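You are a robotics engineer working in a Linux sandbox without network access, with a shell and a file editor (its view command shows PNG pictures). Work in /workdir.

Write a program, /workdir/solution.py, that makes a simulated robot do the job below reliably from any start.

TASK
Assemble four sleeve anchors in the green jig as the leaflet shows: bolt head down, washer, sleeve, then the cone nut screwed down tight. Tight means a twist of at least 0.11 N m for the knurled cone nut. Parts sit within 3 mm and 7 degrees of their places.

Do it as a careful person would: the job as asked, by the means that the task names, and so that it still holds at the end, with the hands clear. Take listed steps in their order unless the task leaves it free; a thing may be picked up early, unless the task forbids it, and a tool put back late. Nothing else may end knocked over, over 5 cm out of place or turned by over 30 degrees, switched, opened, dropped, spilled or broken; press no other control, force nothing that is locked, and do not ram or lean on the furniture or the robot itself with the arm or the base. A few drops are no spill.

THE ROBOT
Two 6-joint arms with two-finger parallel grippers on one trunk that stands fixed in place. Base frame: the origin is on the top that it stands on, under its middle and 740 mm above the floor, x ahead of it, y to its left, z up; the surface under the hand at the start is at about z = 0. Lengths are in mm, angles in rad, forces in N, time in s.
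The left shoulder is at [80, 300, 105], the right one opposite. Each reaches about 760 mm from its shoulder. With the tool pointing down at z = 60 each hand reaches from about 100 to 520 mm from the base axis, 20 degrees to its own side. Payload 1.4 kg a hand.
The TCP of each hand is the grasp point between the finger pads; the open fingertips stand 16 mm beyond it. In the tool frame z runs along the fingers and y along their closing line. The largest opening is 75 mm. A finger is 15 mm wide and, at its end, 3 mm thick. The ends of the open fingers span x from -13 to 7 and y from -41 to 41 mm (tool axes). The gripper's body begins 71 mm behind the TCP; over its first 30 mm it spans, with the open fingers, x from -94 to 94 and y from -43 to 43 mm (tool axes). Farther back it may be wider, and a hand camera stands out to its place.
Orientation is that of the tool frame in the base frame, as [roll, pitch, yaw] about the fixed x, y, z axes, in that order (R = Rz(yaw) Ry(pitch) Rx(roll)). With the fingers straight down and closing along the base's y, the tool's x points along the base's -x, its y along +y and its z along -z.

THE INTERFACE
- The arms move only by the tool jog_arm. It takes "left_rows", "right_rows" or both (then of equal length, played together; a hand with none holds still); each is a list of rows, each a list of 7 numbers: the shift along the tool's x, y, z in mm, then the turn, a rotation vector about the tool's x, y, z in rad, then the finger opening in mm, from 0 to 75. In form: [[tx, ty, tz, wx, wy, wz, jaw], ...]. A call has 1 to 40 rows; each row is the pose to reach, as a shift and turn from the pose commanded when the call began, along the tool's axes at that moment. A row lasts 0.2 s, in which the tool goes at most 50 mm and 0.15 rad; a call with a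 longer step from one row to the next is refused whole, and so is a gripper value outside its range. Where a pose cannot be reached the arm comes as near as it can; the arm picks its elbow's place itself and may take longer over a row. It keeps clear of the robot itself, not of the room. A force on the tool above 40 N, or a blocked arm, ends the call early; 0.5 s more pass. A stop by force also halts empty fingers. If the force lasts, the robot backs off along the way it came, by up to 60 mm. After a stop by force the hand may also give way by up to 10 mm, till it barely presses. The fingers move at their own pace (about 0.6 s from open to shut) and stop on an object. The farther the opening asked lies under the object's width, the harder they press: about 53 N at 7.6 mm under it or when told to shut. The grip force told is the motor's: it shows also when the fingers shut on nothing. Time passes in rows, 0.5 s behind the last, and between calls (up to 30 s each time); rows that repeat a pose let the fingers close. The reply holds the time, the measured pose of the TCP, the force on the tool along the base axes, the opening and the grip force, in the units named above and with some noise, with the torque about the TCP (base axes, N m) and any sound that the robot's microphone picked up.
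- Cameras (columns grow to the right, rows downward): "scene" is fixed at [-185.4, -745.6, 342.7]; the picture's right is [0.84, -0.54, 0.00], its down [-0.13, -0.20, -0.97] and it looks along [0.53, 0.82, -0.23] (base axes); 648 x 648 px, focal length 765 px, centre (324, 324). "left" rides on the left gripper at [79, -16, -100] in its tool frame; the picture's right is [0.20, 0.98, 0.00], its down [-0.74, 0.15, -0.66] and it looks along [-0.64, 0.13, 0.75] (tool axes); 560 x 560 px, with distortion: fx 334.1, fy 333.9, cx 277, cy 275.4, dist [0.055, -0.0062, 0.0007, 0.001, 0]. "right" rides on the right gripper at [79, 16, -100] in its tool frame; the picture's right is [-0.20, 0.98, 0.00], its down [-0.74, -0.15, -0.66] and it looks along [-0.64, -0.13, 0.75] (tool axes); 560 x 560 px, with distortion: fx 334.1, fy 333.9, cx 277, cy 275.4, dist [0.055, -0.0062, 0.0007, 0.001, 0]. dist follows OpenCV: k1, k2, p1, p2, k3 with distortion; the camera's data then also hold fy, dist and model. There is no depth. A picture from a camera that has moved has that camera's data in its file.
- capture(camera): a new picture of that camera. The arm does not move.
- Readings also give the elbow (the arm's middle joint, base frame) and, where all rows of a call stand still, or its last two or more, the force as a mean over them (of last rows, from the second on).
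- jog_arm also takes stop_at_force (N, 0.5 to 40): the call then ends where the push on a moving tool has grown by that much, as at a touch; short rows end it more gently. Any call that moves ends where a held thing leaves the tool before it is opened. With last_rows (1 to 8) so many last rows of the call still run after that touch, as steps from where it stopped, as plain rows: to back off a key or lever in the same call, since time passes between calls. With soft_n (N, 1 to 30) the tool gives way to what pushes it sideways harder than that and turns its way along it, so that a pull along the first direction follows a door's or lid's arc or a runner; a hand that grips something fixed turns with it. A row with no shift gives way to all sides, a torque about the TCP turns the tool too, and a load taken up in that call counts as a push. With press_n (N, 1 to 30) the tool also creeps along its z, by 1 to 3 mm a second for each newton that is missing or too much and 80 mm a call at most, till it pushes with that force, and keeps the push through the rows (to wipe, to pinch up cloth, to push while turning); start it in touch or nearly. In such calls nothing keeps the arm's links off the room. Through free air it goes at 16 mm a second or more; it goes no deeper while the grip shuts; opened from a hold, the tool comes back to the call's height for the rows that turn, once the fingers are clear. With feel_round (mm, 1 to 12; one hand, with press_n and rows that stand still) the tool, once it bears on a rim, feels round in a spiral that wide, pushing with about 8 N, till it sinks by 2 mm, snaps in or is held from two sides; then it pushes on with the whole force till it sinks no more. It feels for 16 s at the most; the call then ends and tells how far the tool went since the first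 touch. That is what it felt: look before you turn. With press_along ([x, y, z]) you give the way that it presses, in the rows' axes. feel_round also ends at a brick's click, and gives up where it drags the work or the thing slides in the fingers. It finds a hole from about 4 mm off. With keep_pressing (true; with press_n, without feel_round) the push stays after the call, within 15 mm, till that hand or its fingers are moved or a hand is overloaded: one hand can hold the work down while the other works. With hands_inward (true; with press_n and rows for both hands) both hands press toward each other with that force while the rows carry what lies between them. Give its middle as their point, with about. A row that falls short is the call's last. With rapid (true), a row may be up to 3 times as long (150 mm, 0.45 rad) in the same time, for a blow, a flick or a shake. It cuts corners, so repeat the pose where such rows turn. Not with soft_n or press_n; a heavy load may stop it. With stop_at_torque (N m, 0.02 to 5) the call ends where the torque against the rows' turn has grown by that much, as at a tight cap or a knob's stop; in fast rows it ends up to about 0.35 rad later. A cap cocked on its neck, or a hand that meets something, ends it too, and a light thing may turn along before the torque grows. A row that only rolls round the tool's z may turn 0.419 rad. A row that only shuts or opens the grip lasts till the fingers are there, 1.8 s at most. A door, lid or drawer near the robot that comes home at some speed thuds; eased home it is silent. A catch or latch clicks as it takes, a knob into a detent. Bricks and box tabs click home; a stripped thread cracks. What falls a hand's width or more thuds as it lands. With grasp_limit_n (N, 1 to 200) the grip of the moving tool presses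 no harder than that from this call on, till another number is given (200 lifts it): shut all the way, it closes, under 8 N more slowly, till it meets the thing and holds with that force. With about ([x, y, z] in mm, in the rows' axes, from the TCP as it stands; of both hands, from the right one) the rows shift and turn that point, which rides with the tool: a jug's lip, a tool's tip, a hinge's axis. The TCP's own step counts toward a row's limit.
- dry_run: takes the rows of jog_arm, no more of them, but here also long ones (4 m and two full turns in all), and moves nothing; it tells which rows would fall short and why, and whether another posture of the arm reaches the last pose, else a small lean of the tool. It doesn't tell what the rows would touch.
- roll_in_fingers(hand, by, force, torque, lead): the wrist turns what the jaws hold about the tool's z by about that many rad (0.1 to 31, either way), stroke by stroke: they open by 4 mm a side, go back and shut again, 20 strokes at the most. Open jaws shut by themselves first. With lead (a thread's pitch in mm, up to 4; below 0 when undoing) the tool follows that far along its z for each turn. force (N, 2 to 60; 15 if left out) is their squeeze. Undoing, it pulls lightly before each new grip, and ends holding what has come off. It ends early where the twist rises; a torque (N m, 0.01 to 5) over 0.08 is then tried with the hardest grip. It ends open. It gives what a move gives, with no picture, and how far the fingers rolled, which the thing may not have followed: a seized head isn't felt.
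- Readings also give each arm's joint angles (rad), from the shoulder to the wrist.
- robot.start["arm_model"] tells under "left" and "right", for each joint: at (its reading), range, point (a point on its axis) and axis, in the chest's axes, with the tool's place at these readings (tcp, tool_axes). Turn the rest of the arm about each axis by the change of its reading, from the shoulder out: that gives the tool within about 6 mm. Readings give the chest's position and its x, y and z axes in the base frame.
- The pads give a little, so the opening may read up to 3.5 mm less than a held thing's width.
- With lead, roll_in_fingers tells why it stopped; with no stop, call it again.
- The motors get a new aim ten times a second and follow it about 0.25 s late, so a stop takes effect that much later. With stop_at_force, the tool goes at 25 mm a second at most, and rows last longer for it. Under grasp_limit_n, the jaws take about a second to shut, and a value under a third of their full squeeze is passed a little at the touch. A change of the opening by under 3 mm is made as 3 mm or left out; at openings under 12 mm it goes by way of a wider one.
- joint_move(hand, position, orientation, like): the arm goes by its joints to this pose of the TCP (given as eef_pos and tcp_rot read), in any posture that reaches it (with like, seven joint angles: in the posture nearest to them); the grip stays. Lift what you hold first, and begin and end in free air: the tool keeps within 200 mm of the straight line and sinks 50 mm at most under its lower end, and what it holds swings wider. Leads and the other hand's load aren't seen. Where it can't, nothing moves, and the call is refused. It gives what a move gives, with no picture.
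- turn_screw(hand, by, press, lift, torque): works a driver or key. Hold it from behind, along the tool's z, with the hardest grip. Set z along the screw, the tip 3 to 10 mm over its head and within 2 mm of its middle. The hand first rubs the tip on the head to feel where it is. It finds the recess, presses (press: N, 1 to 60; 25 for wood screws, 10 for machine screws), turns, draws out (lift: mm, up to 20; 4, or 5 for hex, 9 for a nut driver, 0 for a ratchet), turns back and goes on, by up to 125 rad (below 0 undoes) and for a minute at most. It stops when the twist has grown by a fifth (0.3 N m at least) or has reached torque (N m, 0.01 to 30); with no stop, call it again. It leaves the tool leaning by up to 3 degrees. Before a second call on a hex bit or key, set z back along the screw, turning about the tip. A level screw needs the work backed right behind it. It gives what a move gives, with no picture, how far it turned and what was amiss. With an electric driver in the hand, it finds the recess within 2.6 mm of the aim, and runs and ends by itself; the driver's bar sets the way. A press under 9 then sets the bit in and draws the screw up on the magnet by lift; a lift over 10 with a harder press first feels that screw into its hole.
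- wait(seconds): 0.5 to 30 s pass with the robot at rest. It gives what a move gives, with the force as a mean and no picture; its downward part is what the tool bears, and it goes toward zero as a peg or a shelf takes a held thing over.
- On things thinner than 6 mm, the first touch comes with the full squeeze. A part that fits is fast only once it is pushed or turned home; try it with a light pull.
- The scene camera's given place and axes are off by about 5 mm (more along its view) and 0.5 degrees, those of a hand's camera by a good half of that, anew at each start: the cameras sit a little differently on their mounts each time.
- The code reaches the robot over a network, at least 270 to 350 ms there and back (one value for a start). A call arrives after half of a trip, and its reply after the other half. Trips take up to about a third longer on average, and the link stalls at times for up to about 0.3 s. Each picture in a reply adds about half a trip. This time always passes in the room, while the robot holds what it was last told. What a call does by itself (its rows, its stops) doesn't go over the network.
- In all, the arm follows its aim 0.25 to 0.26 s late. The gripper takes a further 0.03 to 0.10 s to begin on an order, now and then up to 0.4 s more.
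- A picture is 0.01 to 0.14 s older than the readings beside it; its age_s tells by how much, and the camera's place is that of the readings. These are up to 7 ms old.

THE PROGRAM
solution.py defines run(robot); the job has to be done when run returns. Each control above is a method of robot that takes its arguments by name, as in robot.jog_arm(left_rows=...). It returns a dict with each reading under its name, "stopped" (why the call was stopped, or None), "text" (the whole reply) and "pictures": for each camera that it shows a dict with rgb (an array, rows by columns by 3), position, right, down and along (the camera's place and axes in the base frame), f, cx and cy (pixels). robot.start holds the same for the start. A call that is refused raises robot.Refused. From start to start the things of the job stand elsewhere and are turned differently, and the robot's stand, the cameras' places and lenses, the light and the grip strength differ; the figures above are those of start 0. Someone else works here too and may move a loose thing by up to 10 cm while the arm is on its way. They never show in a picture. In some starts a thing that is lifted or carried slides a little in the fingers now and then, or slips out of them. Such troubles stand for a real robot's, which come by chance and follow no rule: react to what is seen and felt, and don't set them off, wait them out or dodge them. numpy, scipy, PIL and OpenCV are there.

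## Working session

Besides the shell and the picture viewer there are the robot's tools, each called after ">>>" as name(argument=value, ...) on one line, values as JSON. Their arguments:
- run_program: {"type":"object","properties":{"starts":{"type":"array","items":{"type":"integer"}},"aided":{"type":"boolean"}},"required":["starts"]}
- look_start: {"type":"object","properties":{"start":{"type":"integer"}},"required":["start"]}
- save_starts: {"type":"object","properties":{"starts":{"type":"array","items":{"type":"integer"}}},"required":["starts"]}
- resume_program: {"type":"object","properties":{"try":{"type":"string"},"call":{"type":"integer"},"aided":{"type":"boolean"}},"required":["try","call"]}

Start 0 reads:
t: 0.0
left_eef_pos: [306.7, 297.4, 136.5]
left_tcp_rot: [-3.136, 0.0, -3.138]
left_contact_force: [0.0, -0.3, -0.4]
left_ft_torque: [-0.01, 0.0, -0.01]
left_opening: 75.0
left_gripper_force: 0.1
left_joint angles: [0.005, 0.072, 0.0, 1.707, 1.363, 1.566, 0.009]
left_elbow: [99.0, 300.1, 367.9]
right_eef_pos: [398.3, -297.5, 131.1]
right_tcp_rot: [3.138, 0.002, 3.136]
right_contact_force: [0.1, 0.5, -0.6]
right_ft_torque: [0.05, -0.01, -0.02]
right_opening: 75.0
right_gripper_force: 0.1
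right_joint angles: [0.003, 0.435, 0.0, 1.271, 1.436, 1.567, 0.009]
right_elbow: [191.0, -299.0, 345.1]
chest position: [0.1, 0.1, 105.0]
chest axes: [[1.0, 0.0, 0.0], [0.0, 1.0, 0.0], [0.0, 0.0, 1.0]]
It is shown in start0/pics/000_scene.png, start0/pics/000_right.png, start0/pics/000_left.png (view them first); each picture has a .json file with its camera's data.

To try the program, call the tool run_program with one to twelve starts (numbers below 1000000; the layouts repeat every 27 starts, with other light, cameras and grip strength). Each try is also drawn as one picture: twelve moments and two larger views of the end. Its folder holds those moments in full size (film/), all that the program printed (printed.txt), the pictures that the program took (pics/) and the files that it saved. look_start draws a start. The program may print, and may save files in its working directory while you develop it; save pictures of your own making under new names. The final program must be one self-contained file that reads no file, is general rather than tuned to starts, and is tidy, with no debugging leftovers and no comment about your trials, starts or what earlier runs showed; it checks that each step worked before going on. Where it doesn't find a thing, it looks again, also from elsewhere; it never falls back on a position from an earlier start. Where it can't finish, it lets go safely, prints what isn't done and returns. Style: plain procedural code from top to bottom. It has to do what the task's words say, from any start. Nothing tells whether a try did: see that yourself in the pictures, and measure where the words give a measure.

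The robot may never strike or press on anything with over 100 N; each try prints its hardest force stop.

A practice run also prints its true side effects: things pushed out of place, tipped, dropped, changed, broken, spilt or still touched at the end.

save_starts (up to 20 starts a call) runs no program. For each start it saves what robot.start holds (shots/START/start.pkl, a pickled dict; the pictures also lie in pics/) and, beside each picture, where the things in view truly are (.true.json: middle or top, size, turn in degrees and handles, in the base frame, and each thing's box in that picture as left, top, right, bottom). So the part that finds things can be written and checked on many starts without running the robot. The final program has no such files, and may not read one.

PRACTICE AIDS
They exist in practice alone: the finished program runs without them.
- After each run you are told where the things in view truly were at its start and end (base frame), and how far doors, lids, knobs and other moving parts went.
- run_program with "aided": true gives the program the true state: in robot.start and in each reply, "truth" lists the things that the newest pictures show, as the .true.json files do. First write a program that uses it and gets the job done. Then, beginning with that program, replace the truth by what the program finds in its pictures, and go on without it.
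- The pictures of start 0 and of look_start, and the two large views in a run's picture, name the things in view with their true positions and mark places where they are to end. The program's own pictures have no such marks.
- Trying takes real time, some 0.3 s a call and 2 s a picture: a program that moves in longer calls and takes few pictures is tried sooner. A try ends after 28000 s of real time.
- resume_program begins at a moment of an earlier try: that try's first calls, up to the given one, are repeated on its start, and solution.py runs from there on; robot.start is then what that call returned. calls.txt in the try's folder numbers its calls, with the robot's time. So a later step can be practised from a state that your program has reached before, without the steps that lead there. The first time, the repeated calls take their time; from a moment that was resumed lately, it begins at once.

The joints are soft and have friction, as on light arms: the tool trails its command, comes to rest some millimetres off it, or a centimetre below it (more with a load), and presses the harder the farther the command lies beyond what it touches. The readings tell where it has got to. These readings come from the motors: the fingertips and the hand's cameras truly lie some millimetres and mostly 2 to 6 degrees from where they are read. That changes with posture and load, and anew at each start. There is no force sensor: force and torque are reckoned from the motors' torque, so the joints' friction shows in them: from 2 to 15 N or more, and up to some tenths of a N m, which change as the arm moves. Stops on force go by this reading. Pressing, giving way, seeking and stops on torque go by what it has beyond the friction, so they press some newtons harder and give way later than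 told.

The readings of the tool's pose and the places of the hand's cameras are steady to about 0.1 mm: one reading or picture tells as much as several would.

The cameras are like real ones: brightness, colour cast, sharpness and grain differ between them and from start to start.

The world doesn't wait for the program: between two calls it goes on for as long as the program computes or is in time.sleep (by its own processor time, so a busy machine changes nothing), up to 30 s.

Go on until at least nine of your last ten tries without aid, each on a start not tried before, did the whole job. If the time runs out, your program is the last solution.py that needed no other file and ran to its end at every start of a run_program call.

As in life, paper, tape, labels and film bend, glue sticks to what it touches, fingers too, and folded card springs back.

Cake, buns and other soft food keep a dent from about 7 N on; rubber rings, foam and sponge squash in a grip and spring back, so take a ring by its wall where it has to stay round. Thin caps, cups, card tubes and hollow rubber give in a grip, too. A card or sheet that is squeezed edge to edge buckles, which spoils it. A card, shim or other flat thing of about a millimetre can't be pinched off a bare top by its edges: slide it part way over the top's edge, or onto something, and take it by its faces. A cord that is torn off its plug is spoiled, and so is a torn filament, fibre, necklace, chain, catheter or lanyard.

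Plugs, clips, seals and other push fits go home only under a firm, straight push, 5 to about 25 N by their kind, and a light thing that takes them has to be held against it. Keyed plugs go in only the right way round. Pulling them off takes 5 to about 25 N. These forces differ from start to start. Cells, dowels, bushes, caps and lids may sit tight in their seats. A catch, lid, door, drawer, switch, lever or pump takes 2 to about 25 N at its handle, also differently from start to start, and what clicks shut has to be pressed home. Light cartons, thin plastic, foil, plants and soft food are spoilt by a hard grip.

```bash
cd /workdir; ls -laR . | head -50; cat start0/pics/*.json; nproc; free -g; python3 -c "import cv2, scipy, numpy; print(cv2.__version__, scipy.__version__, numpy.__version__)"
```

```text
.:
total 16
drwxr-xr-x  4 agent agent 4096 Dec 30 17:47 .
drwxr-xr-x 22 root  root  4096 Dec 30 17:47 ..
drwxr-xr-x  2 agent agent 4096 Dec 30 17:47 pics
drwxr-xr-x  3 agent agent 4096 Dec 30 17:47 start0

./pics:
total 8
drwxr-xr-x 2 agent agent 4096 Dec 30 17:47 .
drwxr-xr-x 4 agent agent 4096 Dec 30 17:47 ..

./start0:
total 12
drwxr-xr-x 3 agent agent 4096 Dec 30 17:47 .
drwxr-xr-x 4 agent agent 4096 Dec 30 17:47 ..
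drwxr-xr-x 2 agent agent 4096 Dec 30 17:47 pics

./start0/pics:
total 1460
drwxr-xr-x 2 agent agent   4096 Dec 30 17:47 .
drwxr-xr-x 3 agent agent   4096 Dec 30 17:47 ..
-rw-r--r-- 1 agent agent    272 Jan  1  1970 000_left.json
-rw-r--r-- 1 agent agent 445924 Jan  1  1970 000_left.png
-rw-r--r-- 1 agent agent    271 Jan  1  1970 000_right.json
-rw-r--r-- 1 agent agent 336666 Jan  1  1970 000_right.png
-rw-r--r-- 1 agent agent    195 Jan  1  1970 000_scene.json
-rw-r--r-- 1 agent agent 685896 Jan  1  1970 000_scene.png
{"position": [228.1, 281.6, 237.0], "right": [-0.2051, 0.9788, -0.0067], "down": [0.7383, 0.1592, 0.6555], "along": [0.6426, 0.1296, -0.7552], "f": 334.1, "cx": 277.0, "cy": 275.4, "fy": 333.9, "dist": [0.055, -0.0062, 0.0007, 0.001, 0], "model": "radial", "age_s": 0.049}{"position": [319.8, -281.9, 230.8], "right": [0.2086, 0.978, 0.0029], "down": [0.7365, -0.1591, 0.6574], "along": [0.6434, -0.135, -0.7535], "f": 334.1, "cx": 277.0, "cy": 275.4, "fy": 333.9, "dist": [0.055, -0.0062, 0.0007, 0.001, 0], "model": "radial", "age_s": 0.039}{"position": [-185.4, -745.6, 342.7], "right": [0.8391, -0.5439, 0.0], "down": [-0.1266, -0.1953, -0.9725], "along": [0.529, 0.8161, -0.2328], "f": 764.6, "cx": 324.0, "cy": 324.0, "age_s": 0.02}2
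               total        used        free      shared  buff/cache   available
Mem:               3           0           3           0           0           3
Swap:              0           0           0
4.12.0 1.16.1 2.3.5
```

View /workdir/start0/pics/000_scene.png

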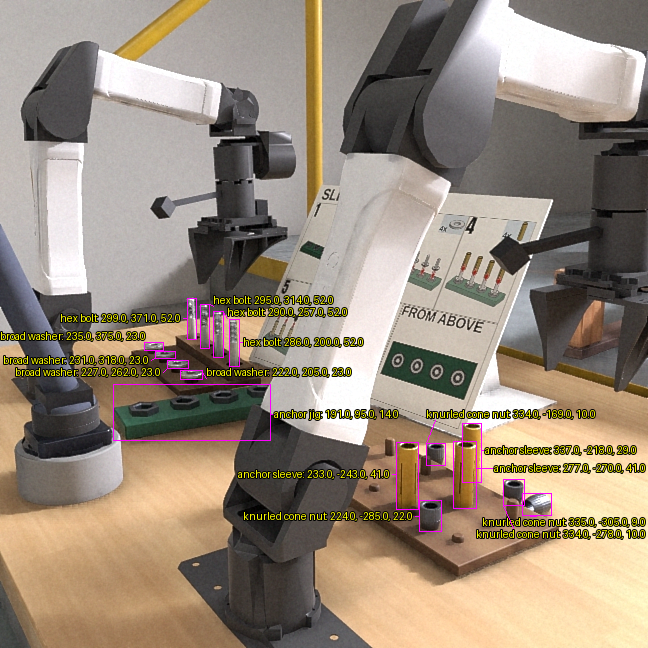

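View /workdir/start0/pics/000_right.png

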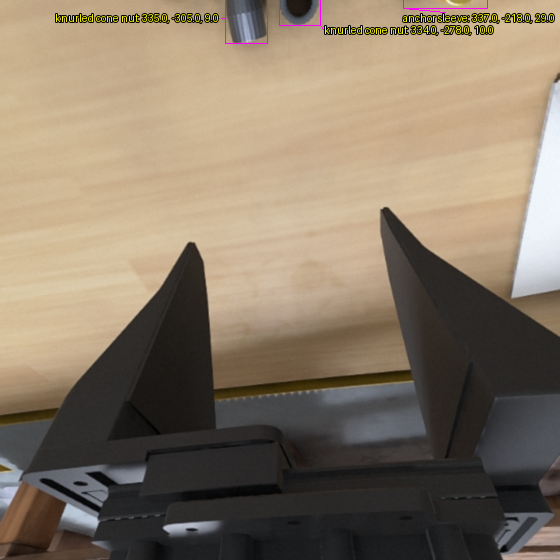

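View /workdir/start0/pics/000_left.png

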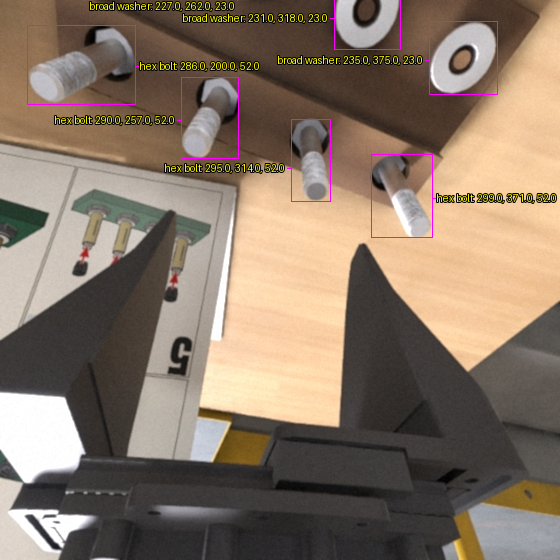

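>>> save_starts(starts=[0,1,2,3,4,5,6,7,8,9,10,11,12,13,14,15,16,17,18,19])

```text
shots/0: start.pkl, pics/000_scene.true.json, pics/000_right.true.json, pics/000_left.true.json
shots/1: start.pkl, pics/000_scene.true.json, pics/000_right.true.json, pics/000_left.true.json
shots/2: start.pkl, pics/000_scene.true.json, pics/000_right.true.json, pics/000_left.true.json
shots/3: start.pkl, pics/000_scene.true.json, pics/000_right.true.json, pics/000_left.true.json
shots/4: start.pkl, pics/000_scene.true.json, pics/000_right.true.json, pics/000_left.true.json
shots/5: start.pkl, pics/000_scene.true.json, pics/000_right.true.json, pics/000_left.true.json
shots/6: start.pkl, pics/000_scene.true.json, pics/000_right.true.json, pics/000_left.true.json
shots/7: start.pkl, pics/000_scene.true.json, pics/000_right.true.json, pics/000_left.true.json
shots/8: start.pkl, pics/000_scene.true.json, pics/000_right.true.json, pics/000_left.true.json
shots/9: start.pkl, pics/000_scene.true.json, pics/000_right.true.json, pics/000_left.true.json
shots/10: start.pkl, pics/000_scene.true.json, pics/000_right.true.json, pics/000_left.true.json
shots/11: start.pkl, pics/000_scene.true.json, pics/000_right.true.json, pics/000_left.true.json
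shots/12: start.pkl, pics/000_scene.true.json, pics/000_right.true.json, pics/000_left.true.json
shots/13: start.pkl, pics/000_scene.true.json, pics/000_right.true.json, pics/000_left.true.json
shots/14: start.pkl, pics/000_scene.true.json, pics/000_right.true.json, pics/000_left.true.json
shots/15: start.pkl, pics/000_scene.true.json, pics/000_right.true.json, pics/000_left.true.json
shots/16: start.pkl, pics/000_scene.true.json, pics/000_right.true.json, pics/000_left.true.json
shots/17: start.pkl, pics/000_scene.true.json, pics/000_right.true.json, pics/000_left.true.json
shots/18: start.pkl, pics/000_scene.true.json, pics/000_right.true.json, pics/000_left.true.json
shots/19: start.pkl, pics/000_scene.true.json, pics/000_right.true.json, pics/000_left.true.json
```

>>> look_start(start=1)

```text
t: 0.0
left_eef_pos: [388.3, 219.4, 129.1]
left_tcp_rot: [-3.136, 0.003, 3.136]
left_contact_force: [0.0, -0.3, 0.7]
left_ft_torque: [-0.04, 0.02, -0.02]
left_opening: 75.1
left_gripper_force: 0.0
left_joint angles: [0.211, 0.426, 0.0, 1.29, 1.422, 1.566, 0.206]
left_elbow: [186.0, 273.0, 344.9]
right_eef_pos: [397.7, -298.0, 131.1]
right_tcp_rot: [3.138, 0.002, -3.135]
right_contact_force: [-0.8, 0.1, -0.4]
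right_ft_torque: [0.0, -0.02, -0.01]
right_opening: 75.1
right_gripper_force: 0.0
right_joint angles: [0.003, 0.433, 0.0, 1.271, 1.436, 1.567, -0.002]
right_elbow: [191.1, -299.0, 344.9]
chest position: [-0.2, -0.1, 105.1]
chest axes: [[1.0, 0.0, 0.0], [0.0, 1.0, 0.0], [0.0, 0.0, 1.0]]
pictures: runs/002_start1/pics/000_scene.png, runs/002_start1/pics/000_right.png, runs/002_start1/pics/000_left.png
```

```bash
cd /workdir; ls -R shots/0 runs; for c in scene left right; do echo $c; cat shots/0/pics/000_$c.true.json; echo; done; python3 -c "
import pickle,pprint
s=pickle.load(open('shots/0/start.pkl','rb'))
for k,v in s.items():
    if k=='pictures':
        for c,p in v.items():
            print(c,{a:(b if a!='rgb' else b.shape) for a,b in p.items()})
    else: print(k,repr(v))
"
```

```text
runs:
002_start1

runs/002_start1:
pics

runs/002_start1/pics:
000_left.json
000_left.png
000_right.json
000_right.png
000_scene.json
000_scene.png

shots/0:
pics
start.pkl

shots/0/pics:
000_left.json
000_left.png
000_left.true.json
000_right.json
000_right.png
000_right.true.json
000_scene.json
000_scene.png
000_scene.true.json
scene
{"time_s": 0.0, "things": [{"name": "anchor jig", "centre": [191.0, 95.0, 14.0], "size": [210.0, 70.0, 28.0], "yaw": 173.0, "tilt": 0, "foot_top_z": [0.0, 28.0], "box": [113, 384, 270, 440]}, {"name": "hex bolt", "centre": [299.0, 371.0, 52.0], "size": [19.0, 22.0, 80.0], "yaw": -94.0, "tilt": 0, "foot_top_z": [12.0, 92.0], "box": [187, 298, 196, 339]}, {"name": "broad washer", "centre": [235.0, 375.0, 23.0], "size": [30.0, 29.0, 4.0], "yaw": -94.0, "tilt": 0, "foot_top_z": [21.0, 25.0], "box": [144, 342, 163, 350]}, {"name": "anchor sleeve", "centre": [337.0, -218.0, 29.0], "size": [18.0, 17.0, 58.0], "yaw": -134.0, "tilt": 0, "foot_top_z": [0.0, 58.0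], "box": [462, 423, 481, 482]}, {"name": "hex bolt", "centre": [295.0, 314.0, 52.0], "size": [19.0, 22.0, 80.0], "yaw": -94.0, "tilt": 0, "foot_top_z": [12.0, 92.0], "box": [200, 304, 209, 348]}, {"name": "broad washer", "centre": [231.0, 318.0, 23.0], "size": [30.0, 29.0, 4.0], "yaw": -94.0, "tilt": 0, "foot_top_z": [21.0, 25.0], "box": [155, 351, 175, 358]}, {"name": "anchor sleeve", "centre": [233.0, -243.0, 41.0], "size": [18.0, 17.0, 58.0], "yaw": -164.0, "tilt": 0, "foot_top_z": [12.0, 70.0], "box": [396, 442, 418, 509]}, {"name": "hex bolt", "centre": [290.0, 257.0, 52.0], "size": [19.0, 22.0, 80.0], "yaw": -94.0, "tilt": 0, "foot_top_z": [12.0, 92.0], "box": [213, 311, 223, 357]}, {"name": "broad washer", "centre": [227.0, 262.0, 23.0], "size": [30.0, 29.0, 4.0], "yaw": -94.0, "tilt": 0, "foot_top_z": [21.0, 25.0], "box": [167, 360, 188, 368]}, {"name": "anchor sleeve", "centre": [277.0, -270.0, 41.0], "size": [18.0, 17.0, 58.0], "yaw": -155.0, "tilt": 0, "foot_top_z": [12.0, 70.0], "box": [453, 441, 476, 508]}, {"name": "hex bolt", "centre": [286.0, 200.0, 52.0], "size": [19.0, 22.0, 80.0], "yaw": -94.0, "tilt": 0, "foot_top_z": [12.0, 92.0], "box": [229, 319, 239, 366]}, {"name": "broad washer", "centre": [222.0, 205.0, 23.0], "size": [30.0, 29.0, 4.0], "yaw": -94.0, "tilt": 0, "foot_top_z": [21.0, 25.0], "box": [180, 370, 202, 379]}, {"name": "knurled cone nut", "centre": [224.0, -285.0, 22.0], "size": [19.0, 18.0, 20.0], "yaw": 135.0, "tilt": 0, "foot_top_z": [12.0, 32.0], "box": [419, 500, 441, 531]}, {"name": "knurled cone nut", "centre": [335.0, -305.0, 9.0], "size": [19.0, 18.0, 20.0], "yaw": -92.0, "tilt": 90, "foot_top_z": [0.0, 18.0], "box": [522, 493, 551, 515]}, {"name": "knurled cone nut", "centre": [334.0, -169.0, 10.0], "size": [19.0, 18.0, 20.0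], "yaw": -108.0, "tilt": 0, "foot_top_z": [0.0, 20.0], "box": [426, 443, 445, 465]}, {"name": "knurled cone nut", "centre": [334.0, -278.0, 10.0], "size": [19.0, 18.0, 20.0], "yaw": -62.0, "tilt": 0, "foot_top_z": [0.0, 20.0], "box": [503, 479, 524, 505]}]}
left
{"time_s": 0.0, "things": [{"name": "anchor jig", "centre": [191.0, 95.0, 14.0], "size": [210.0, 70.0, 28.0], "yaw": 173.0, "tilt": 0, "foot_top_z": [0.0, 28.0]}, {"name": "hex bolt", "centre": [299.0, 371.0, 52.0], "size": [19.0, 22.0, 80.0], "yaw": -94.0, "tilt": 0, "foot_top_z": [12.0, 92.0], "box": [371, 154, 432, 237]}, {"name": "broad washer", "centre": [235.0, 375.0, 23.0], "size": [30.0, 29.0, 4.0], "yaw": -94.0, "tilt": 0, "foot_top_z": [21.0, 25.0], "box": [429, 21, 497, 94]}, {"name": "anchor sleeve", "centre": [337.0, -218.0, 29.0], "size": [18.0, 17.0, 58.0], "yaw": -134.0, "tilt": 0, "foot_top_z": [0.0, 58.0]}, {"name": "hex bolt", "centre": [295.0, 314.0, 52.0], "size": [19.0, 22.0, 80.0], "yaw": -94.0, "tilt": 0, "foot_top_z": [12.0, 92.0], "box": [291, 119, 330, 201]}, {"name": "broad washer", "centre": [231.0, 318.0, 23.0], "size": [30.0, 29.0, 4.0], "yaw": -94.0, "tilt": 0, "foot_top_z": [21.0, 25.0], "box": [334, -13, 400, 49]}, {"name": "anchor sleeve", "centre": [233.0, -243.0, 41.0], "size": [18.0, 17.0, 58.0], "yaw": -164.0, "tilt": 0, "foot_top_z": [12.0, 70.0]}, {"name": "hex bolt", "centre": [290.0, 257.0, 52.0], "size": [19.0, 22.0, 80.0], "yaw": -94.0, "tilt": 0, "foot_top_z": [12.0, 92.0], "box": [181, 77, 238, 158]}, {"name": "broad washer", "centre": [227.0, 262.0, 23.0], "size": [30.0, 29.0, 4.0], "yaw": -94.0, "tilt": 0, "foot_top_z": [21.0, 25.0], "box": [241, -11, 272, -5]}, {"name": "anchor sleeve", "centre": [277.0, -270.0, 41.0], "size": [18.0, 17.0, 58.0], "yaw": -155.0, "tilt":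 0, "foot_top_z": [12.0, 70.0]}, {"name": "hex bolt", "centre": [286.0, 200.0, 52.0], "size": [19.0, 22.0, 80.0], "yaw": -94.0, "tilt": 0, "foot_top_z": [12.0, 92.0], "box": [27, 25, 135, 104]}, {"name": "broad washer", "centre": [222.0, 205.0, 23.0], "size": [30.0, 29.0, 4.0], "yaw": -94.0, "tilt": 0, "foot_top_z": [21.0, 25.0]}, {"name": "knurled cone nut", "centre": [224.0, -285.0, 22.0], "size": [19.0, 18.0, 20.0], "yaw": 135.0, "tilt": 0, "foot_top_z": [12.0, 32.0]}, {"name": "knurled cone nut", "centre": [335.0, -305.0, 9.0], "size": [19.0, 18.0, 20.0], "yaw": -92.0, "tilt": 90, "foot_top_z": [0.0, 18.0]}, {"name": "knurled cone nut", "centre": [334.0, -169.0, 10.0], "size": [19.0, 18.0, 20.0], "yaw": -108.0, "tilt": 0, "foot_top_z": [0.0, 20.0]}, {"name": "knurled cone nut", "centre": [334.0, -278.0, 10.0], "size": [19.0, 18.0, 20.0], "yaw": -62.0, "tilt": 0, "foot_top_z": [0.0, 20.0]}]}
right
{"time_s": 0.0, "things": [{"name": "anchor jig", "centre": [191.0, 95.0, 14.0], "size": [210.0, 70.0, 28.0], "yaw": 173.0, "tilt": 0, "foot_top_z": [0.0, 28.0]}, {"name": "hex bolt", "centre": [299.0, 371.0, 52.0], "size": [19.0, 22.0, 80.0], "yaw": -94.0, "tilt": 0, "foot_top_z": [12.0, 92.0]}, {"name": "broad washer", "centre": [235.0, 375.0, 23.0], "size": [30.0, 29.0, 4.0], "yaw": -94.0, "tilt": 0, "foot_top_z": [21.0, 25.0]}, {"name": "anchor sleeve", "centre": [337.0, -218.0, 29.0], "size": [18.0, 17.0, 58.0], "yaw": -134.0, "tilt": 0, "foot_top_z": [0.0, 58.0], "box": [403, -16, 487, 8]}, {"name": "hex bolt", "centre": [295.0, 314.0, 52.0], "size": [19.0, 22.0, 80.0], "yaw": -94.0, "tilt": 0, "foot_top_z": [12.0, 92.0]}, {"name": "broad washer", "centre": [231.0, 318.0, 23.0], "size": [30.0, 29.0, 4.0], "yaw": -94.0, "tilt": 0, "foot_top_z": [21.0, 25.0]}, {"name": "anchor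 sleeve", "centre": [233.0, -243.0, 41.0], "size": [18.0, 17.0, 58.0], "yaw": -164.0, "tilt": 0, "foot_top_z": [12.0, 70.0]}, {"name": "hex bolt", "centre": [290.0, 257.0, 52.0], "size": [19.0, 22.0, 80.0], "yaw": -94.0, "tilt": 0, "foot_top_z": [12.0, 92.0]}, {"name": "broad washer", "centre": [227.0, 262.0, 23.0], "size": [30.0, 29.0, 4.0], "yaw": -94.0, "tilt": 0, "foot_top_z": [21.0, 25.0]}, {"name": "anchor sleeve", "centre": [277.0, -270.0, 41.0], "size": [18.0, 17.0, 58.0], "yaw": -155.0, "tilt": 0, "foot_top_z": [12.0, 70.0]}, {"name": "hex bolt", "centre": [286.0, 200.0, 52.0], "size": [19.0, 22.0, 80.0], "yaw": -94.0, "tilt": 0, "foot_top_z": [12.0, 92.0]}, {"name": "broad washer", "centre": [222.0, 205.0, 23.0], "size": [30.0, 29.0, 4.0], "yaw": -94.0, "tilt": 0, "foot_top_z": [21.0, 25.0]}, {"name": "knurled cone nut", "centre": [224.0, -285.0, 22.0], "size": [19.0, 18.0, 20.0], "yaw": 135.0, "tilt": 0, "foot_top_z": [12.0, 32.0]}, {"name": "knurled cone nut", "centre": [335.0, -305.0, 9.0], "size": [19.0, 18.0, 20.0], "yaw": -92.0, "tilt": 90, "foot_top_z": [0.0, 18.0], "box": [225, -12, 267, 43]}, {"name": "knurled cone nut", "centre": [334.0, -169.0, 10.0], "size": [19.0, 18.0, 20.0], "yaw": -108.0, "tilt": 0, "foot_top_z": [0.0, 20.0]}, {"name": "knurled cone nut", "centre": [334.0, -278.0, 10.0], "size": [19.0, 18.0, 20.0], "yaw": -62.0, "tilt": 0, "foot_top_z": [0.0, 20.0], "box": [279, -12, 320, 25]}]}
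stopped None
text 't: 0.0\nleft_eef_pos: [306.7, 297.4, 136.5]\nleft_tcp_rot: [-3.136, 0.0, -3.138]\nleft_contact_force: [0.0, -0.3, -0.4]\nleft_ft_torque: [-0.01, 0.0, -0.01]\nleft_opening: 75.0\nleft_gripper_force: 0.1\nleft_joint angles: [0.005, 0.072, 0.0, 1.707, 1.363, 1.566, 0.009]\nleft_elbow: [99.0, 300.1, 367.9]\nright_eef_pos: [398.3, -297.5, 131.1]\nright_tcp_rot: [3.138, 0.002, 3.136]\nright_contact_force: [0.1, 0.5, -0.6]\nright_ft_torque: [0.05, -0.01, -0.02]\nright_opening: 75.0\nright_gripper_force: 0.1\nright_joint angles: [0.003, 0.435, 0.0, 1.271, 1.436, 1.567, 0.009]\nright_elbow: [191.0, -299.0, 345.1]\nchest position: [0.1, 0.1, 105.0]\nchest axes: [[1.0, 0.0, 0.0], [0.0, 1.0, 0.0], [0.0, 0.0, 1.0]]'
t 0.0
left_eef_pos [306.7, 297.4, 136.5]
left_tcp_rot [-3.136, 0.0, -3.138]
left_contact_force [0.0, -0.3, -0.4]
left_ft_torque [-0.01, 0.0, -0.01]
left_opening 75.0
left_gripper_force 0.1
left_joint angles [0.005, 0.072, 0.0, 1.707, 1.363, 1.566, 0.009]
left_elbow [99.0, 300.1, 367.9]
right_eef_pos [398.3, -297.5, 131.1]
right_tcp_rot [3.138, 0.002, 3.136]
right_contact_force [0.1, 0.5, -0.6]
right_ft_torque [0.05, -0.01, -0.02]
right_opening 75.0
right_gripper_force 0.1
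right_joint angles [0.003, 0.435, 0.0, 1.271, 1.436, 1.567, 0.009]
right_elbow [191.0, -299.0, 345.1]
chest position [0.1, 0.1, 105.0]
chest axes [[1.0, 0.0, 0.0], [0.0, 1.0, 0.0], [0.0, 0.0, 1.0]]
scene {'position': array([-185.4, -745.6,  342.7]), 'right': array([ 0.8391, -0.5439,  0.    ]), 'down': array([-0.1266, -0.1953, -0.9725]), 'along': array([ 0.529 ,  0.8161, -0.2328]), 'f': 764.6, 'cx': 324.0, 'cy': 324.0, 'age_s': 0.02, 'rgb': (648, 648, 3)}
right {'position': array([ 319.8, -281.9,  230.8]), 'right': array([0.2086, 0.978 , 0.0029]), 'down': array([ 0.7365, -0.1591,  0.6574]), 'along': array([ 0.6434, -0.135 , -0.7535]), 'f': 334.1, 'cx': 277.0, 'cy': 275.4, 'fy': 333.9, 'dist': array([ 0.055 , -0.0062,  0.0007,  0.001 ,  0.    ]), 'model': 'radial', 'age_s': 0.039, 'rgb': (560, 560, 3)}
left {'position': array([228.1, 281.6, 237. ]), 'right': array([-0.2051,  0.9788, -0.0067]), 'down': array([0.7383, 0.1592, 0.6555]), 'along': array([ 0.6426,  0.1296, -0.7552]), 'f': 334.1, 'cx': 277.0, 'cy': 275.4, 'fy': 333.9, 'dist': array([ 0.055 , -0.0062,  0.0007,  0.001 ,  0.    ]), 'model': 'radial', 'age_s': 0.049, 'rgb': (560, 560, 3)}
arm_model {'left': {'at': [0.00489, 0.07138, 0.0, 1.70711, 1.36363, 1.56521, 0.00785], 'range': [[-2.58309, 3.01942], [-1.53589, 2.05949], [0.0, 0.0], [0.03491, 3.05433], [-1.53589, 1.53589], [0.03491, 3.10669], [-2.05949, 2.05949]], 'point': [[60.0, 300.0, -40.9], [80.0, 299.9, 0.0], [80.0, 299.9, 0.0], [98.8, 299.8, 263.4], [350.9, 298.6, 271.6], [390.4, 298.4, 197.5], [350.9, 298.4, 162.3]], 'axis': [[0.0, 0.0, -1.0], [0.0048, 1.0, 0.0], [0.0, 0.0, 0.0], [0.0048, 1.0, 0.0], [0.0048, 1.0, 0.0], [1.0, -0.0048, -0.0005], [0.0005, 0.0056, 1.0]], 'slides': [False, False, False, False, False, False, False], 'tcp': [306.8, 297.5, 31.3],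 'tool_axes': [[-1.0, -0.0031, 0.0005], [-0.0031, 1.0, -0.0056], [-0.0005, -0.0056, -1.0]]}, 'right': {'at': [0.00384, 0.43441, 0.0, 1.27025, 1.43588, 1.56678, 0.00908], 'range': [[-2.58309, 3.01942], [-1.53589, 2.05949], [0.0, 0.0], [0.03491, 3.05433], [-1.53589, 1.53589], [0.03491, 3.10669], [-2.05949, 2.05949]], 'point': [[60.0, -300.0, -40.9], [80.0, -299.9, 0.0], [80.0, -299.9, 0.0], [191.1, -299.5, 239.5], [441.9, -298.5, 266.3], [481.5, -298.3, 192.3], [442.0, -298.4, 157.0]], 'axis': [[0.0, 0.0, 1.0], [-0.0039, 1.0, 0.0], [0.0, 0.0, 0.0], [-0.0039, 1.0, 0.0], [-0.0039, 1.0, 0.0], [-1.0, -0.0039, -0.0011], [0.0011, 0.0041, -1.0]], 'slides': [False, False, False, False, False, False, False], 'tcp': [398.2, -297.6, 26.0], 'tool_axes': [[-1.0, 0.0051, -0.001], [0.0051, 1.0, 0.0041], [0.0011, 0.0041, -1.0]]}}
```

View /workdir/runs/002_start1/pics/000_scene.png

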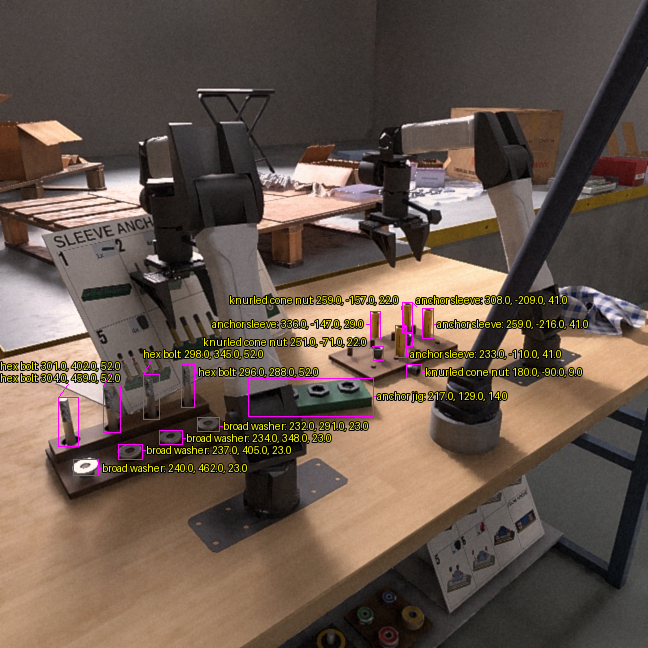

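>>> save_starts(starts=[20,21,22,23,24,25,26,27,28,29,30,31,32,33,34,35,36,37,38,39])

```text
shots/20: start.pkl, pics/000_scene.true.json, pics/000_right.true.json, pics/000_left.true.json
shots/21: start.pkl, pics/000_scene.true.json, pics/000_right.true.json, pics/000_left.true.json
shots/22: start.pkl, pics/000_scene.true.json, pics/000_right.true.json, pics/000_left.true.json
shots/23: start.pkl, pics/000_scene.true.json, pics/000_right.true.json, pics/000_left.true.json
shots/24: start.pkl, pics/000_scene.true.json, pics/000_right.true.json, pics/000_left.true.json
shots/25: start.pkl, pics/000_scene.true.json, pics/000_right.true.json, pics/000_left.true.json
shots/26: start.pkl, pics/000_scene.true.json, pics/000_right.true.json, pics/000_left.true.json
shots/27: start.pkl, pics/000_scene.true.json, pics/000_right.true.json, pics/000_left.true.json
shots/28: start.pkl, pics/000_scene.true.json, pics/000_right.true.json, pics/000_left.true.json
shots/29: start.pkl, pics/000_scene.true.json, pics/000_right.true.json, pics/000_left.true.json
shots/30: start.pkl, pics/000_scene.true.json, pics/000_right.true.json, pics/000_left.true.json
shots/31: start.pkl, pics/000_scene.true.json, pics/000_right.true.json, pics/000_left.true.json
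shots/32: start.pkl, pics/000_scene.true.json, pics/000_right.true.json, pics/000_left.true.json
shots/33: start.pkl, pics/000_scene.true.json, pics/000_right.true.json, pics/000_left.true.json
shots/34: start.pkl, pics/000_scene.true.json, pics/000_right.true.json, pics/000_left.true.json
shots/35: start.pkl, pics/000_scene.true.json, pics/000_right.true.json, pics/000_left.true.json
shots/36: start.pkl, pics/000_scene.true.json, pics/000_right.true.json, pics/000_left.true.json
shots/37: start.pkl, pics/000_scene.true.json, pics/000_right.true.json, pics/000_left.true.json
shots/38: start.pkl, pics/000_scene.true.json, pics/000_right.true.json, pics/000_left.true.json
shots/39: start.pkl, pics/000_scene.true.json, pics/000_right.true.json, pics/000_left.true.json
```

```bash
cd /workdir; cat > summ.py <<'E'
import json,pickle,sys,numpy as np
for s in range(int(sys.argv[1]),int(sys.argv[2])):
    st=pickle.load(open(f'shots/{s}/start.pkl','rb'))
    th={}
    for c in ('scene','left','right'):
        for t in json.load(open(f'shots/{s}/pics/000_{c}.true.json'))['things']:
            th[(t['name'],tuple(t['centre']))]=t
    print('---',s,'L',st['left_eef_pos'],'R',st['right_eef_pos'],'cam',st['pictures']['scene']['position'],st['pictures']['scene']['f'],st['chest position'])
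    for n in sorted(set(k[0] for k in th)):
        print('  ',n,th[[k for k in th if k[0]==n][0]]['size'],[(tuple(int(v) for v in t['centre']),int(t['yaw']),t['tilt']) for k,t in th.items() if k[0]==n])
E
python3 summ.py 0 20
```

```text
--- 0 L [306.7, 297.4, 136.5] R [398.3, -297.5, 131.1] cam [-185.4 -745.6  342.7] 764.6 [0.1, 0.1, 105.0]
   anchor jig [210.0, 70.0, 28.0] [((191, 95, 14), 173, 0)]
   anchor sleeve [18.0, 17.0, 58.0] [((337, -218, 29), -134, 0), ((233, -243, 41), -164, 0), ((277, -270, 41), -155, 0)]
   broad washer [30.0, 29.0, 4.0] [((235, 375, 23), -94, 0), ((231, 318, 23), -94, 0), ((227, 262, 23), -94, 0), ((222, 205, 23), -94, 0)]
   hex bolt [19.0, 22.0, 80.0] [((299, 371, 52), -94, 0), ((295, 314, 52), -94, 0), ((290, 257, 52), -94, 0), ((286, 200, 52), -94, 0)]
   knurled cone nut [19.0, 18.0, 20.0] [((224, -285, 22), 135, 0), ((335, -305, 9), -92, 90), ((334, -169, 10), -108, 0), ((334, -278, 10), -62, 0)]
--- 1 L [388.3, 219.4, 129.1] R [397.7, -298.0, 131.1] cam [-423.7  621.7  471.9] 575.0 [-0.2, -0.1, 105.1]
   anchor jig [210.0, 70.0, 28.0] [((217, 129, 14), -115, 0)]
   anchor sleeve [18.0, 17.0, 58.0] [((308, -209, 41), 62, 0), ((336, -147, 29), -107, 0), ((259, -216, 41), -31, 0), ((233, -110, 41), -147, 0)]
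   broad washer [30.0, 29.0, 4.0] [((240, 462, 23), -93, 0), ((237, 405, 23), -93, 0), ((234, 348, 23), -93, 0), ((232, 291, 23), -93, 0)]
   hex bolt [19.0, 22.0, 80.0] [((304, 459, 52), -93, 0), ((301, 402, 52), -93, 0), ((298, 345, 52), -93, 0), ((296, 288, 52), -93, 0)]
   knurled cone nut [19.0, 18.0, 20.0] [((251, -71, 22), -19, 0), ((180, -90, 9), -87, 90), ((259, -157, 22), -173, 0)]
--- 2 L [307.2, 297.4, 131.1] R [399.6, -297.2, 130.6] cam [ -70.2  -44.4 1043. ] 725.8 [0.0, -0.0, 105.1]
   anchor jig [210.0, 70.0, 28.0] [((210, 82, 14), 28, 0)]
   anchor sleeve [18.0, 17.0, 58.0] [((234, -109, 41), -80, 0), ((194, -206, 41), -169, 0), ((261, -334, 9), 0, 90), ((314, -158, 9), -90, 90)]
   broad washer [30.0, 29.0, 4.0] [((184, 381, 23), -94, 0), ((180, 324, 23), -94, 0), ((176, 267, 23), -94, 0)]
   hex bolt [19.0, 22.0, 80.0] [((252, 433, 52), -94, 0), ((248, 376, 52), -94, 0), ((244, 320, 52), -94, 0), ((239, 263, 52), -94, 0)]
   knurled cone nut [19.0, 18.0, 20.0] [((194, -168, 22), -122, 0), ((129, -160, 9), -84, 90), ((290, -226, 10), -58, 0), ((197, -270, 22), -177, 0)]
--- 3 L [307.3, 297.6, 131.4] R [399.0, -297.3, 131.0] cam [ -672.9 -1305.2   699. ] 890.2 [0.1, -0.1, 105.0]
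   anchor jig [210.0, 70.0, 28.0] [((176, -1, 14), -172, 0)]
   anchor sleeve [18.0, 17.0, 58.0] [((275, -338, 9), -176, 90), ((281, -246, 29), -20, 0), ((284, -177, 29), 95, 0), ((114, -123, 9), 90, 90)]
   broad washer [30.0, 29.0, 4.0] [((186, 334, 23), -75, 0), ((201, 279, 23), -75, 0), ((216, 224, 23), -75, 0)]
   hex bolt [19.0, 22.0, 80.0] [((233, 406, 52), -75, 0), ((248, 351, 52), -75, 0), ((263, 295, 52), -75, 0), ((278, 240, 52), -75, 0)]
   hex bolt board [230.0, 120.0, 28.0] [((225, 315, 14), -75, 0)]
   knurled cone nut [19.0, 18.0, 20.0] [((198, -247, 22), -15, 0), ((212, -319, 9), -5, 90)]
   sleeve board [230.0, 120.0, 30.0] [((210, -180, 15), -90, 0)]
--- 4 L [294.6, 427.5, 119.4] R [397.9, -297.2, 131.2] cam [-197.8 -478.7  759.4] 729.4 [0.1, 0.0, 105.1]
   anchor jig [210.0, 70.0, 28.0] [((257, 157, 14), 41, 0)]
   anchor sleeve [18.0, 17.0, 58.0] [((297, -140, 41), -16, 0), ((358, -205, 9), 90, 90), ((266, -87, 41), 107, 0), ((346, -271, 9), -136, 90)]
   broad washer [30.0, 29.0, 4.0] [((208, 470, 23), -73, 0), ((225, 416, 23), -73, 0), ((242, 362, 23), -73, 0), ((259, 307, 23), -73, 0)]
   hex bolt [19.0, 22.0, 80.0] [((269, 490, 52), -73, 0), ((286, 435, 52), -73, 0), ((303, 381, 52), -73, 0), ((320, 326, 52), -73, 0)]
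   knurled cone nut [19.0, 18.0, 20.0] [((228, -44, 22), -90, 0), ((339, -153, 10), 150, 0), ((315, -79, 22), -139, 0)]
--- 5 L [399.6, 297.4, 120.6] R [398.2, -297.7, 131.1] cam [ -653.3 -1303.7   621.4] 890.2 [-0.2, 0.2, 105.0]
   anchor jig [210.0, 70.0, 28.0] [((265, 60, 14), 38, 0)]
   anchor sleeve [18.0, 17.0, 58.0] [((265, -150, 41), 77, 0), ((335, -256, 29), 162, 0), ((316, -291, 41), 113, 0), ((230, -301, 41), 42, 0)]
   broad washer [30.0, 29.0, 4.0] [((184, 372, 23), -73, 0), ((200, 317, 23), -73, 0), ((217, 262, 23), -73, 0), ((233, 208, 23), -73, 0)]
   hex bolt [19.0, 22.0, 80.0] [((245, 390, 52), -73, 0), ((262, 335, 52), -73, 0), ((278, 281, 52), -73, 0), ((294, 226, 52), -73, 0)]
   knurled cone nut [19.0, 18.0, 20.0] [((227, -238, 22), 15, 0), ((190, -207, 10), -65, 0), ((290, -361, 9), -4, 90)]
--- 6 L [397.3, 296.8, 148.6] R [397.3, -297.5, 131.2] cam [ -60.4  -78.3 1026.9] 645.1 [0.1, 0.1, 104.9]
   anchor jig [210.0, 70.0, 28.0] [((247, 140, 14), -80, 0)]
   anchor leaflet [420.0, 193.0, 265.0] [((482, 155, 133), -92, 0)]
   anchor sleeve [18.0, 17.0, 58.0] [((274, -287, 9), 0, 90), ((270, -131, 41), -100, 0), ((329, -110, 29), 102, 0), ((332, -163, 29), 43, 0)]
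   broad washer [30.0, 29.0, 4.0] [((182, 466, 23), -71, 0), ((219, 358, 23), -71, 0), ((237, 304, 23), -71, 0)]
   hex bolt [19.0, 22.0, 80.0] [((279, 379, 52), -71, 0), ((298, 325, 52), -71, 0)]
   hex bolt board [230.0, 120.0, 28.0] [((240, 396, 14), -71, 0)]
   knurled cone nut [19.0, 18.0, 20.0] [((255, -265, 9), -178, 90), ((341, -70, 9), 96, 90), ((250, -186, 22), -141, 0), ((224, -66, 22), -90, 0)]
--- 7 L [386.8, 219.5, 134.8] R [397.0, -297.2, 130.3] cam [-430.7  710.  1057.6] 890.2 [0.1, 0.2, 105.1]
   anchor jig [210.0, 70.0, 28.0] [((241, 161, 14), 2, 0)]
   anchor sleeve [18.0, 17.0, 58.0] [((247, -117, 41), 115, 0), ((339, -201, 29), 21, 0), ((217, -289, 9), 178, 90), ((296, -79, 41), 100, 0)]
   broad washer [30.0, 29.0, 4.0] [((196, 466, 23), -77, 0), ((209, 410, 23), -77, 0), ((222, 355, 23), -77, 0), ((235, 300, 23), -77, 0)]
   hex bolt [19.0, 22.0, 80.0] [((258, 481, 52), -77, 0), ((271, 425, 52), -77, 0), ((284, 370, 52), -77, 0), ((297, 314, 52), -77, 0)]
   knurled cone nut [19.0, 18.0, 20.0] [((342, -53, 9), -91, 90), ((286, -195, 22), 117, 0), ((201, -59, 22), -29, 0)]
--- 8 L [196.8, 521.5, 106.7] R [398.4, -297.5, 130.9] cam [-953.2 1231.6  769.4] 890.2 [-0.2, 0.1, 104.8]
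   anchor jig [210.0, 70.0, 28.0] [((235, 225, 14), -90, 0)]
   anchor sleeve [18.0, 17.0, 58.0] [((254, -182, 9), 2, 90), ((287, 26, 41), 171, 0), ((279, -32, 41), 144, 0), ((303, -181, 9), 1, 90)]
   broad washer [30.0, 29.0, 4.0] [((260, 587, 23), -98, 0), ((252, 531, 23), -98, 0), ((244, 474, 23), -98, 0), ((236, 418, 23), -98, 0)]
   hex bolt [19.0, 22.0, 80.0] [((324, 578, 52), -98, 0), ((315, 521, 52), -98, 0), ((307, 465, 52), -98, 0), ((299, 409, 52), -98, 0)]
   knurled cone nut [19.0, 18.0, 20.0] [((228, 55, 22), -90, 0), ((313, 59, 22), -171, 0), ((255, -92, 22), -15, 0)]
--- 9 L [307.3, 297.6, 131.6] R [398.2, -297.7, 130.9] cam [-217.1  769.5  360.8] 755.8 [-0.0, -0.0, 105.0]
   anchor jig [210.0, 70.0, 28.0] [((200, 56, 14), -172, 0)]
   anchor sleeve [18.0, 17.0, 58.0] [((331, -234, 29), 31, 0), ((330, -198, 29), -113, 0), ((255, -285, 41), 179, 0), ((361, -140, 9), 87, 90)]
   broad washer [30.0, 29.0, 4.0] [((244, 349, 23), -83, 0), ((251, 293, 23), -83, 0), ((257, 236, 23), -83, 0), ((264, 180, 23), -83, 0)]
   hex bolt [19.0, 22.0, 80.0] [((308, 357, 52), -83, 0), ((314, 300, 52), -83, 0), ((321, 244, 52), -83, 0), ((327, 187, 52), -83, 0)]
   knurled cone nut [19.0, 18.0, 20.0] [((263, -319, 22), 99, 0), ((182, -160, 9), -89, 90), ((253, -243, 22), 163, 0)]
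--- 10 L [183.9, 527.8, 132.3] R [398.7, -297.7, 131.2] cam [-286.4 -562.   566.9] 648.2 [0.0, 0.2, 105.0]
   anchor jig [210.0, 70.0, 28.0] [((236, 163, 14), -172, 0)]
   anchor sleeve [18.0, 17.0, 58.0] [((292, -1, 41), -90, 0), ((222, -23, 41), 176, 0), ((270, -67, 41), -115, 0)]
   broad washer [30.0, 29.0, 4.0] [((224, 592, 23), -97, 0), ((218, 535, 23), -97, 0), ((211, 479, 23), -97, 0), ((204, 422, 23), -97, 0)]
   hex bolt [19.0, 22.0, 80.0] [((288, 584, 52), -97, 0), ((281, 527, 52), -97, 0), ((274, 471, 52), -97, 0), ((267, 414, 52), -97, 0)]
   knurled cone nut [19.0, 18.0, 20.0] [((243, 17, 22), -33, 0), ((336, -40, 10), 48, 0), ((274, 55, 22), -128, 0), ((258, -159, 9), 1, 90)]
--- 11 L [282.4, 447.9, 133.1] R [399.0, -297.3, 131.1] cam [-11.8 964.7 492.7] 712.7 [-0.1, 0.0, 105.1]
   anchor jig [210.0, 70.0, 28.0] [((192, 191, 14), 109, 0)]
   anchor sleeve [18.0, 17.0, 58.0] [((292, 6, 41), -90, 0), ((248, -158, 41), 153, 0), ((255, -104, 41), 44, 0), ((287, -231, 9), 178, 90)]
   broad washer [30.0, 29.0, 4.0] [((221, 528, 23), -86, 0), ((225, 471, 23), -86, 0), ((229, 415, 23), -86, 0), ((233, 358, 23), -86, 0)]
   hex bolt [19.0, 22.0, 80.0] [((284, 533, 52), -86, 0), ((289, 476, 52), -86, 0), ((293, 419, 52), -86, 0), ((297, 362, 52), -86, 0)]
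   knurled cone nut [19.0, 18.0, 20.0] [((212, 8, 22), -63, 0), ((339, -56, 10), -32, 0), ((337, -146, 9), -95, 90)]
--- 12 L [399.0, 297.1, 132.2] R [397.6, -297.6, 131.2] cam [-239.3  700.   461.2] 715.6 [0.1, -0.0, 105.1]
   anchor jig [210.0, 70.0, 28.0] [((193, 25, 14), 177, 0)]
   anchor sleeve [18.0, 17.0, 58.0] [((159, -152, 9), -90, 90), ((227, -384, 9), 0, 90), ((366, -267, 9), -90, 90), ((338, -157, 29), -65, 0)]
   broad washer [30.0, 29.0, 4.0] [((233, 364, 23), -86, 0), ((237, 307, 23), -86, 0), ((241, 251, 23), -86, 0), ((246, 194, 23), -86, 0)]
   hex bolt [19.0, 22.0, 80.0] [((297, 369, 52), -86, 0), ((301, 312, 52), -86, 0), ((305, 255, 52), -86, 0), ((310, 199, 52), -86, 0)]
   knurled cone nut [19.0, 18.0, 20.0] [((249, -135, 22), -173, 0), ((186, -218, 9), -90, 90), ((336, -211, 10), -159, 0)]
--- 13 L [398.8, 297.7, 132.2] R [398.6, -297.7, 131.2] cam [-141.2  471.8 1339.4] 890.2 [0.0, -0.0, 105.1]
   anchor jig [210.0, 70.0, 28.0] [((258, 102, 14), 145, 0)]
   anchor sleeve [18.0, 17.0, 58.0] [((210, -111, 41), -52, 0), ((205, -43, 41), 97, 0), ((294, -70, 41), 42, 0), ((265, -246, 41), 9, 0)]
   broad washer [30.0, 29.0, 4.0] [((263, 496, 23), -92, 0), ((261, 439, 23), -92, 0), ((258, 382, 23), -92, 0), ((256, 325, 23), -92, 0)]
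   hex bolt [19.0, 22.0, 80.0] [((327, 493, 52), -92, 0), ((325, 436, 52), -92, 0), ((322, 379, 52), -92, 0), ((320, 322, 52), -92, 0)]
   knurled cone nut [19.0, 18.0, 20.0] [((338, -77, 10), -37, 0), ((310, -209, 22), 75, 0), ((338, -33, 10), 123, 0)]
--- 14 L [283.8, 441.8, 132.1] R [399.2, -297.6, 130.9] cam [-430.3 -934.9  490.2] 890.2 [-0.1, -0.2, 105.0]
   anchor jig [210.0, 70.0, 28.0] [((229, 133, 14), 88, 0)]
   anchor sleeve [18.0, 17.0, 58.0] [((314, -133, 41), 104, 0), ((275, -35, 41), 66, 0), ((273, -195, 41), 77, 0)]
   broad washer [30.0, 29.0, 4.0] [((233, 478, 23), -98, 0), ((225, 422, 23), -98, 0), ((217, 366, 23), -98, 0), ((208, 309, 23), -98, 0)]
   hex bolt [19.0, 22.0, 80.0] [((296, 469, 52), -98, 0), ((288, 413, 52), -98, 0), ((280, 356, 52), -98, 0), ((272, 300, 52), -98, 0)]
   hex bolt board [230.0, 120.0, 28.0] [((252, 389, 14), -98, 0)]
   knurled cone nut [19.0, 18.0, 20.0] [((256, -235, 22), 150, 0), ((314, -239, 22), -164, 0)]
   sleeve board [230.0, 120.0, 30.0] [((260, -130, 15), -90, 0)]
--- 15 L [400.0, 297.2, 113.5] R [399.5, -297.8, 131.0] cam [-102.1 -126.3 1010.1] 803.8 [-0.0, 0.0, 105.1]
   anchor jig [210.0, 70.0, 28.0] [((230, -12, 14), 150, 0)]
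   anchor sleeve [18.0, 17.0, 58.0] [((329, -143, 29), 162, 0), ((326, -380, 9), 12, 90), ((332, -248, 29), -149, 0), ((330, -208, 29), 138, 0)]
   broad washer [30.0, 29.0, 4.0] [((193, 336, 23), -68, 0), ((214, 283, 23), -68, 0), ((235, 230, 23), -68, 0), ((256, 177, 23), -68, 0)]
   hex bolt [19.0, 22.0, 80.0] [((253, 360, 52), -68, 0), ((274, 307, 52), -68, 0), ((294, 254, 52), -68, 0), ((315, 201, 52), -68, 0)]
   knurled cone nut [19.0, 18.0, 20.0] [((213, -158, 22), -73, 0), ((278, -244, 22), 102, 0), ((224, -216, 22), -57, 0)]
--- 16 L [294.1, 425.8, 131.5] R [399.1, -297.7, 131.1] cam [-198.7 -443.4  829.5] 729.4 [-0.1, -0.2, 104.8]
   anchor jig [210.0, 70.0, 28.0] [((201, 158, 14), -155, 0)]
   anchor sleeve [18.0, 17.0, 58.0] [((164, -52, 9), 86, 90), ((227, -173, 41), -87, 0), ((331, -60, 29), 107, 0), ((299, -293, 9), -178, 90)]
   broad washer [30.0, 29.0, 4.0] [((246, 505, 23), -103, 0), ((233, 449, 23), -103, 0), ((220, 394, 23), -103, 0), ((207, 338, 23), -103, 0)]
   hex bolt [19.0, 22.0, 80.0] [((309, 490, 52), -103, 0), ((295, 434, 52), -103, 0), ((282, 379, 52), -103, 0), ((269, 323, 52), -103, 0)]
   knurled cone nut [19.0, 18.0, 20.0] [((256, -62, 22), 102, 0), ((307, -162, 22), -159, 0), ((259, -151, 22), -94, 0)]
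--- 17 L [307.8, 297.1, 131.4] R [398.2, -297.3, 131.1] cam [-244.4 -617.8  526.1] 652.5 [0.0, -0.1, 104.9]
   anchor jig [210.0, 70.0, 28.0] [((214, 136, 14), -49, 0)]
   anchor sleeve [18.0, 17.0, 58.0] [((271, -254, 29), 83, 0), ((316, -58, 41), -80, 0), ((272, -84, 41), 76, 0)]
   broad washer [30.0, 29.0, 4.0] [((215, 469, 23), -93, 0), ((213, 412, 23), -93, 0), ((210, 355, 23), -93, 0), ((208, 298, 23), -93, 0)]
   hex bolt [19.0, 22.0, 80.0] [((279, 466, 52), -93, 0), ((277, 409, 52), -93, 0), ((274, 352, 52), -93, 0), ((272, 295, 52), -93, 0)]
   hex bolt board [230.0, 120.0, 28.0] [((244, 382, 14), -93, 0)]
   knurled cone nut [19.0, 18.0, 20.0] [((181, -93, 9), -86, 90), ((337, -207, 10), -133, 0), ((340, -159, 10), -133, 0)]
--- 18 L [399.2, 296.9, 131.8] R [399.0, -297.6, 130.9] cam [-183.9 -290.7  904.2] 705.1 [-0.0, -0.1, 104.9]
   anchor jig [210.0, 70.0, 28.0] [((194, 117, 14), -114, 0)]
   anchor leaflet [420.0, 193.0, 265.0] [((495, 131, 133), -102, 0)]
   anchor sleeve [18.0, 17.0, 58.0] [((318, -76, 41), 65, 0), ((262, -181, 41), 169, 0), ((340, -202, 29), 76, 0), ((203, -113, 41), -48, 0)]
   broad washer [30.0, 29.0, 4.0] [((195, 361, 23), -93, 0), ((192, 305, 23), -93, 0)]
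   hex bolt [19.0, 22.0, 80.0] [((262, 415, 52), -93, 0), ((259, 358, 52), -93, 0), ((256, 301, 52), -93, 0)]
   hex bolt board [230.0, 120.0, 28.0] [((229, 388, 14), -93, 0)]
   knurled cone nut [19.0, 18.0, 20.0] [((228, -44, 22), -90, 0), ((249, -94, 22), 154, 0), ((316, -113, 22), 117, 0), ((281, -258, 9), -3, 90)]
--- 19 L [399.9, 297.1, 119.0] R [399.7, -297.9, 131.0] cam [-362.6 1134.8  583.1] 890.2 [0.1, 0.1, 104.9]
   anchor jig [210.0, 70.0, 28.0] [((227, 179, 14), 165, 0)]
   anchor sleeve [18.0, 17.0, 58.0] [((254, -120, 41), 60, 0), ((191, -49, 29), -139, 0), ((221, -171, 41), -96, 0), ((366, -43, 9), -87, 90)]
   broad washer [30.0, 29.0, 4.0] [((235, 476, 23), -80, 0), ((245, 419, 23), -80, 0), ((255, 363, 23), -80, 0), ((265, 307, 23), -80, 0)]
   hex bolt [19.0, 22.0, 80.0] [((298, 487, 52), -80, 0), ((308, 431, 52), -80, 0), ((318, 374, 52), -80, 0), ((328, 318, 52), -80, 0)]
   knurled cone nut [19.0, 18.0, 20.0] [((285, -81, 22), -83, 0), ((338, -197, 10), 153, 0), ((233, -231, 22), -116, 0)]
```

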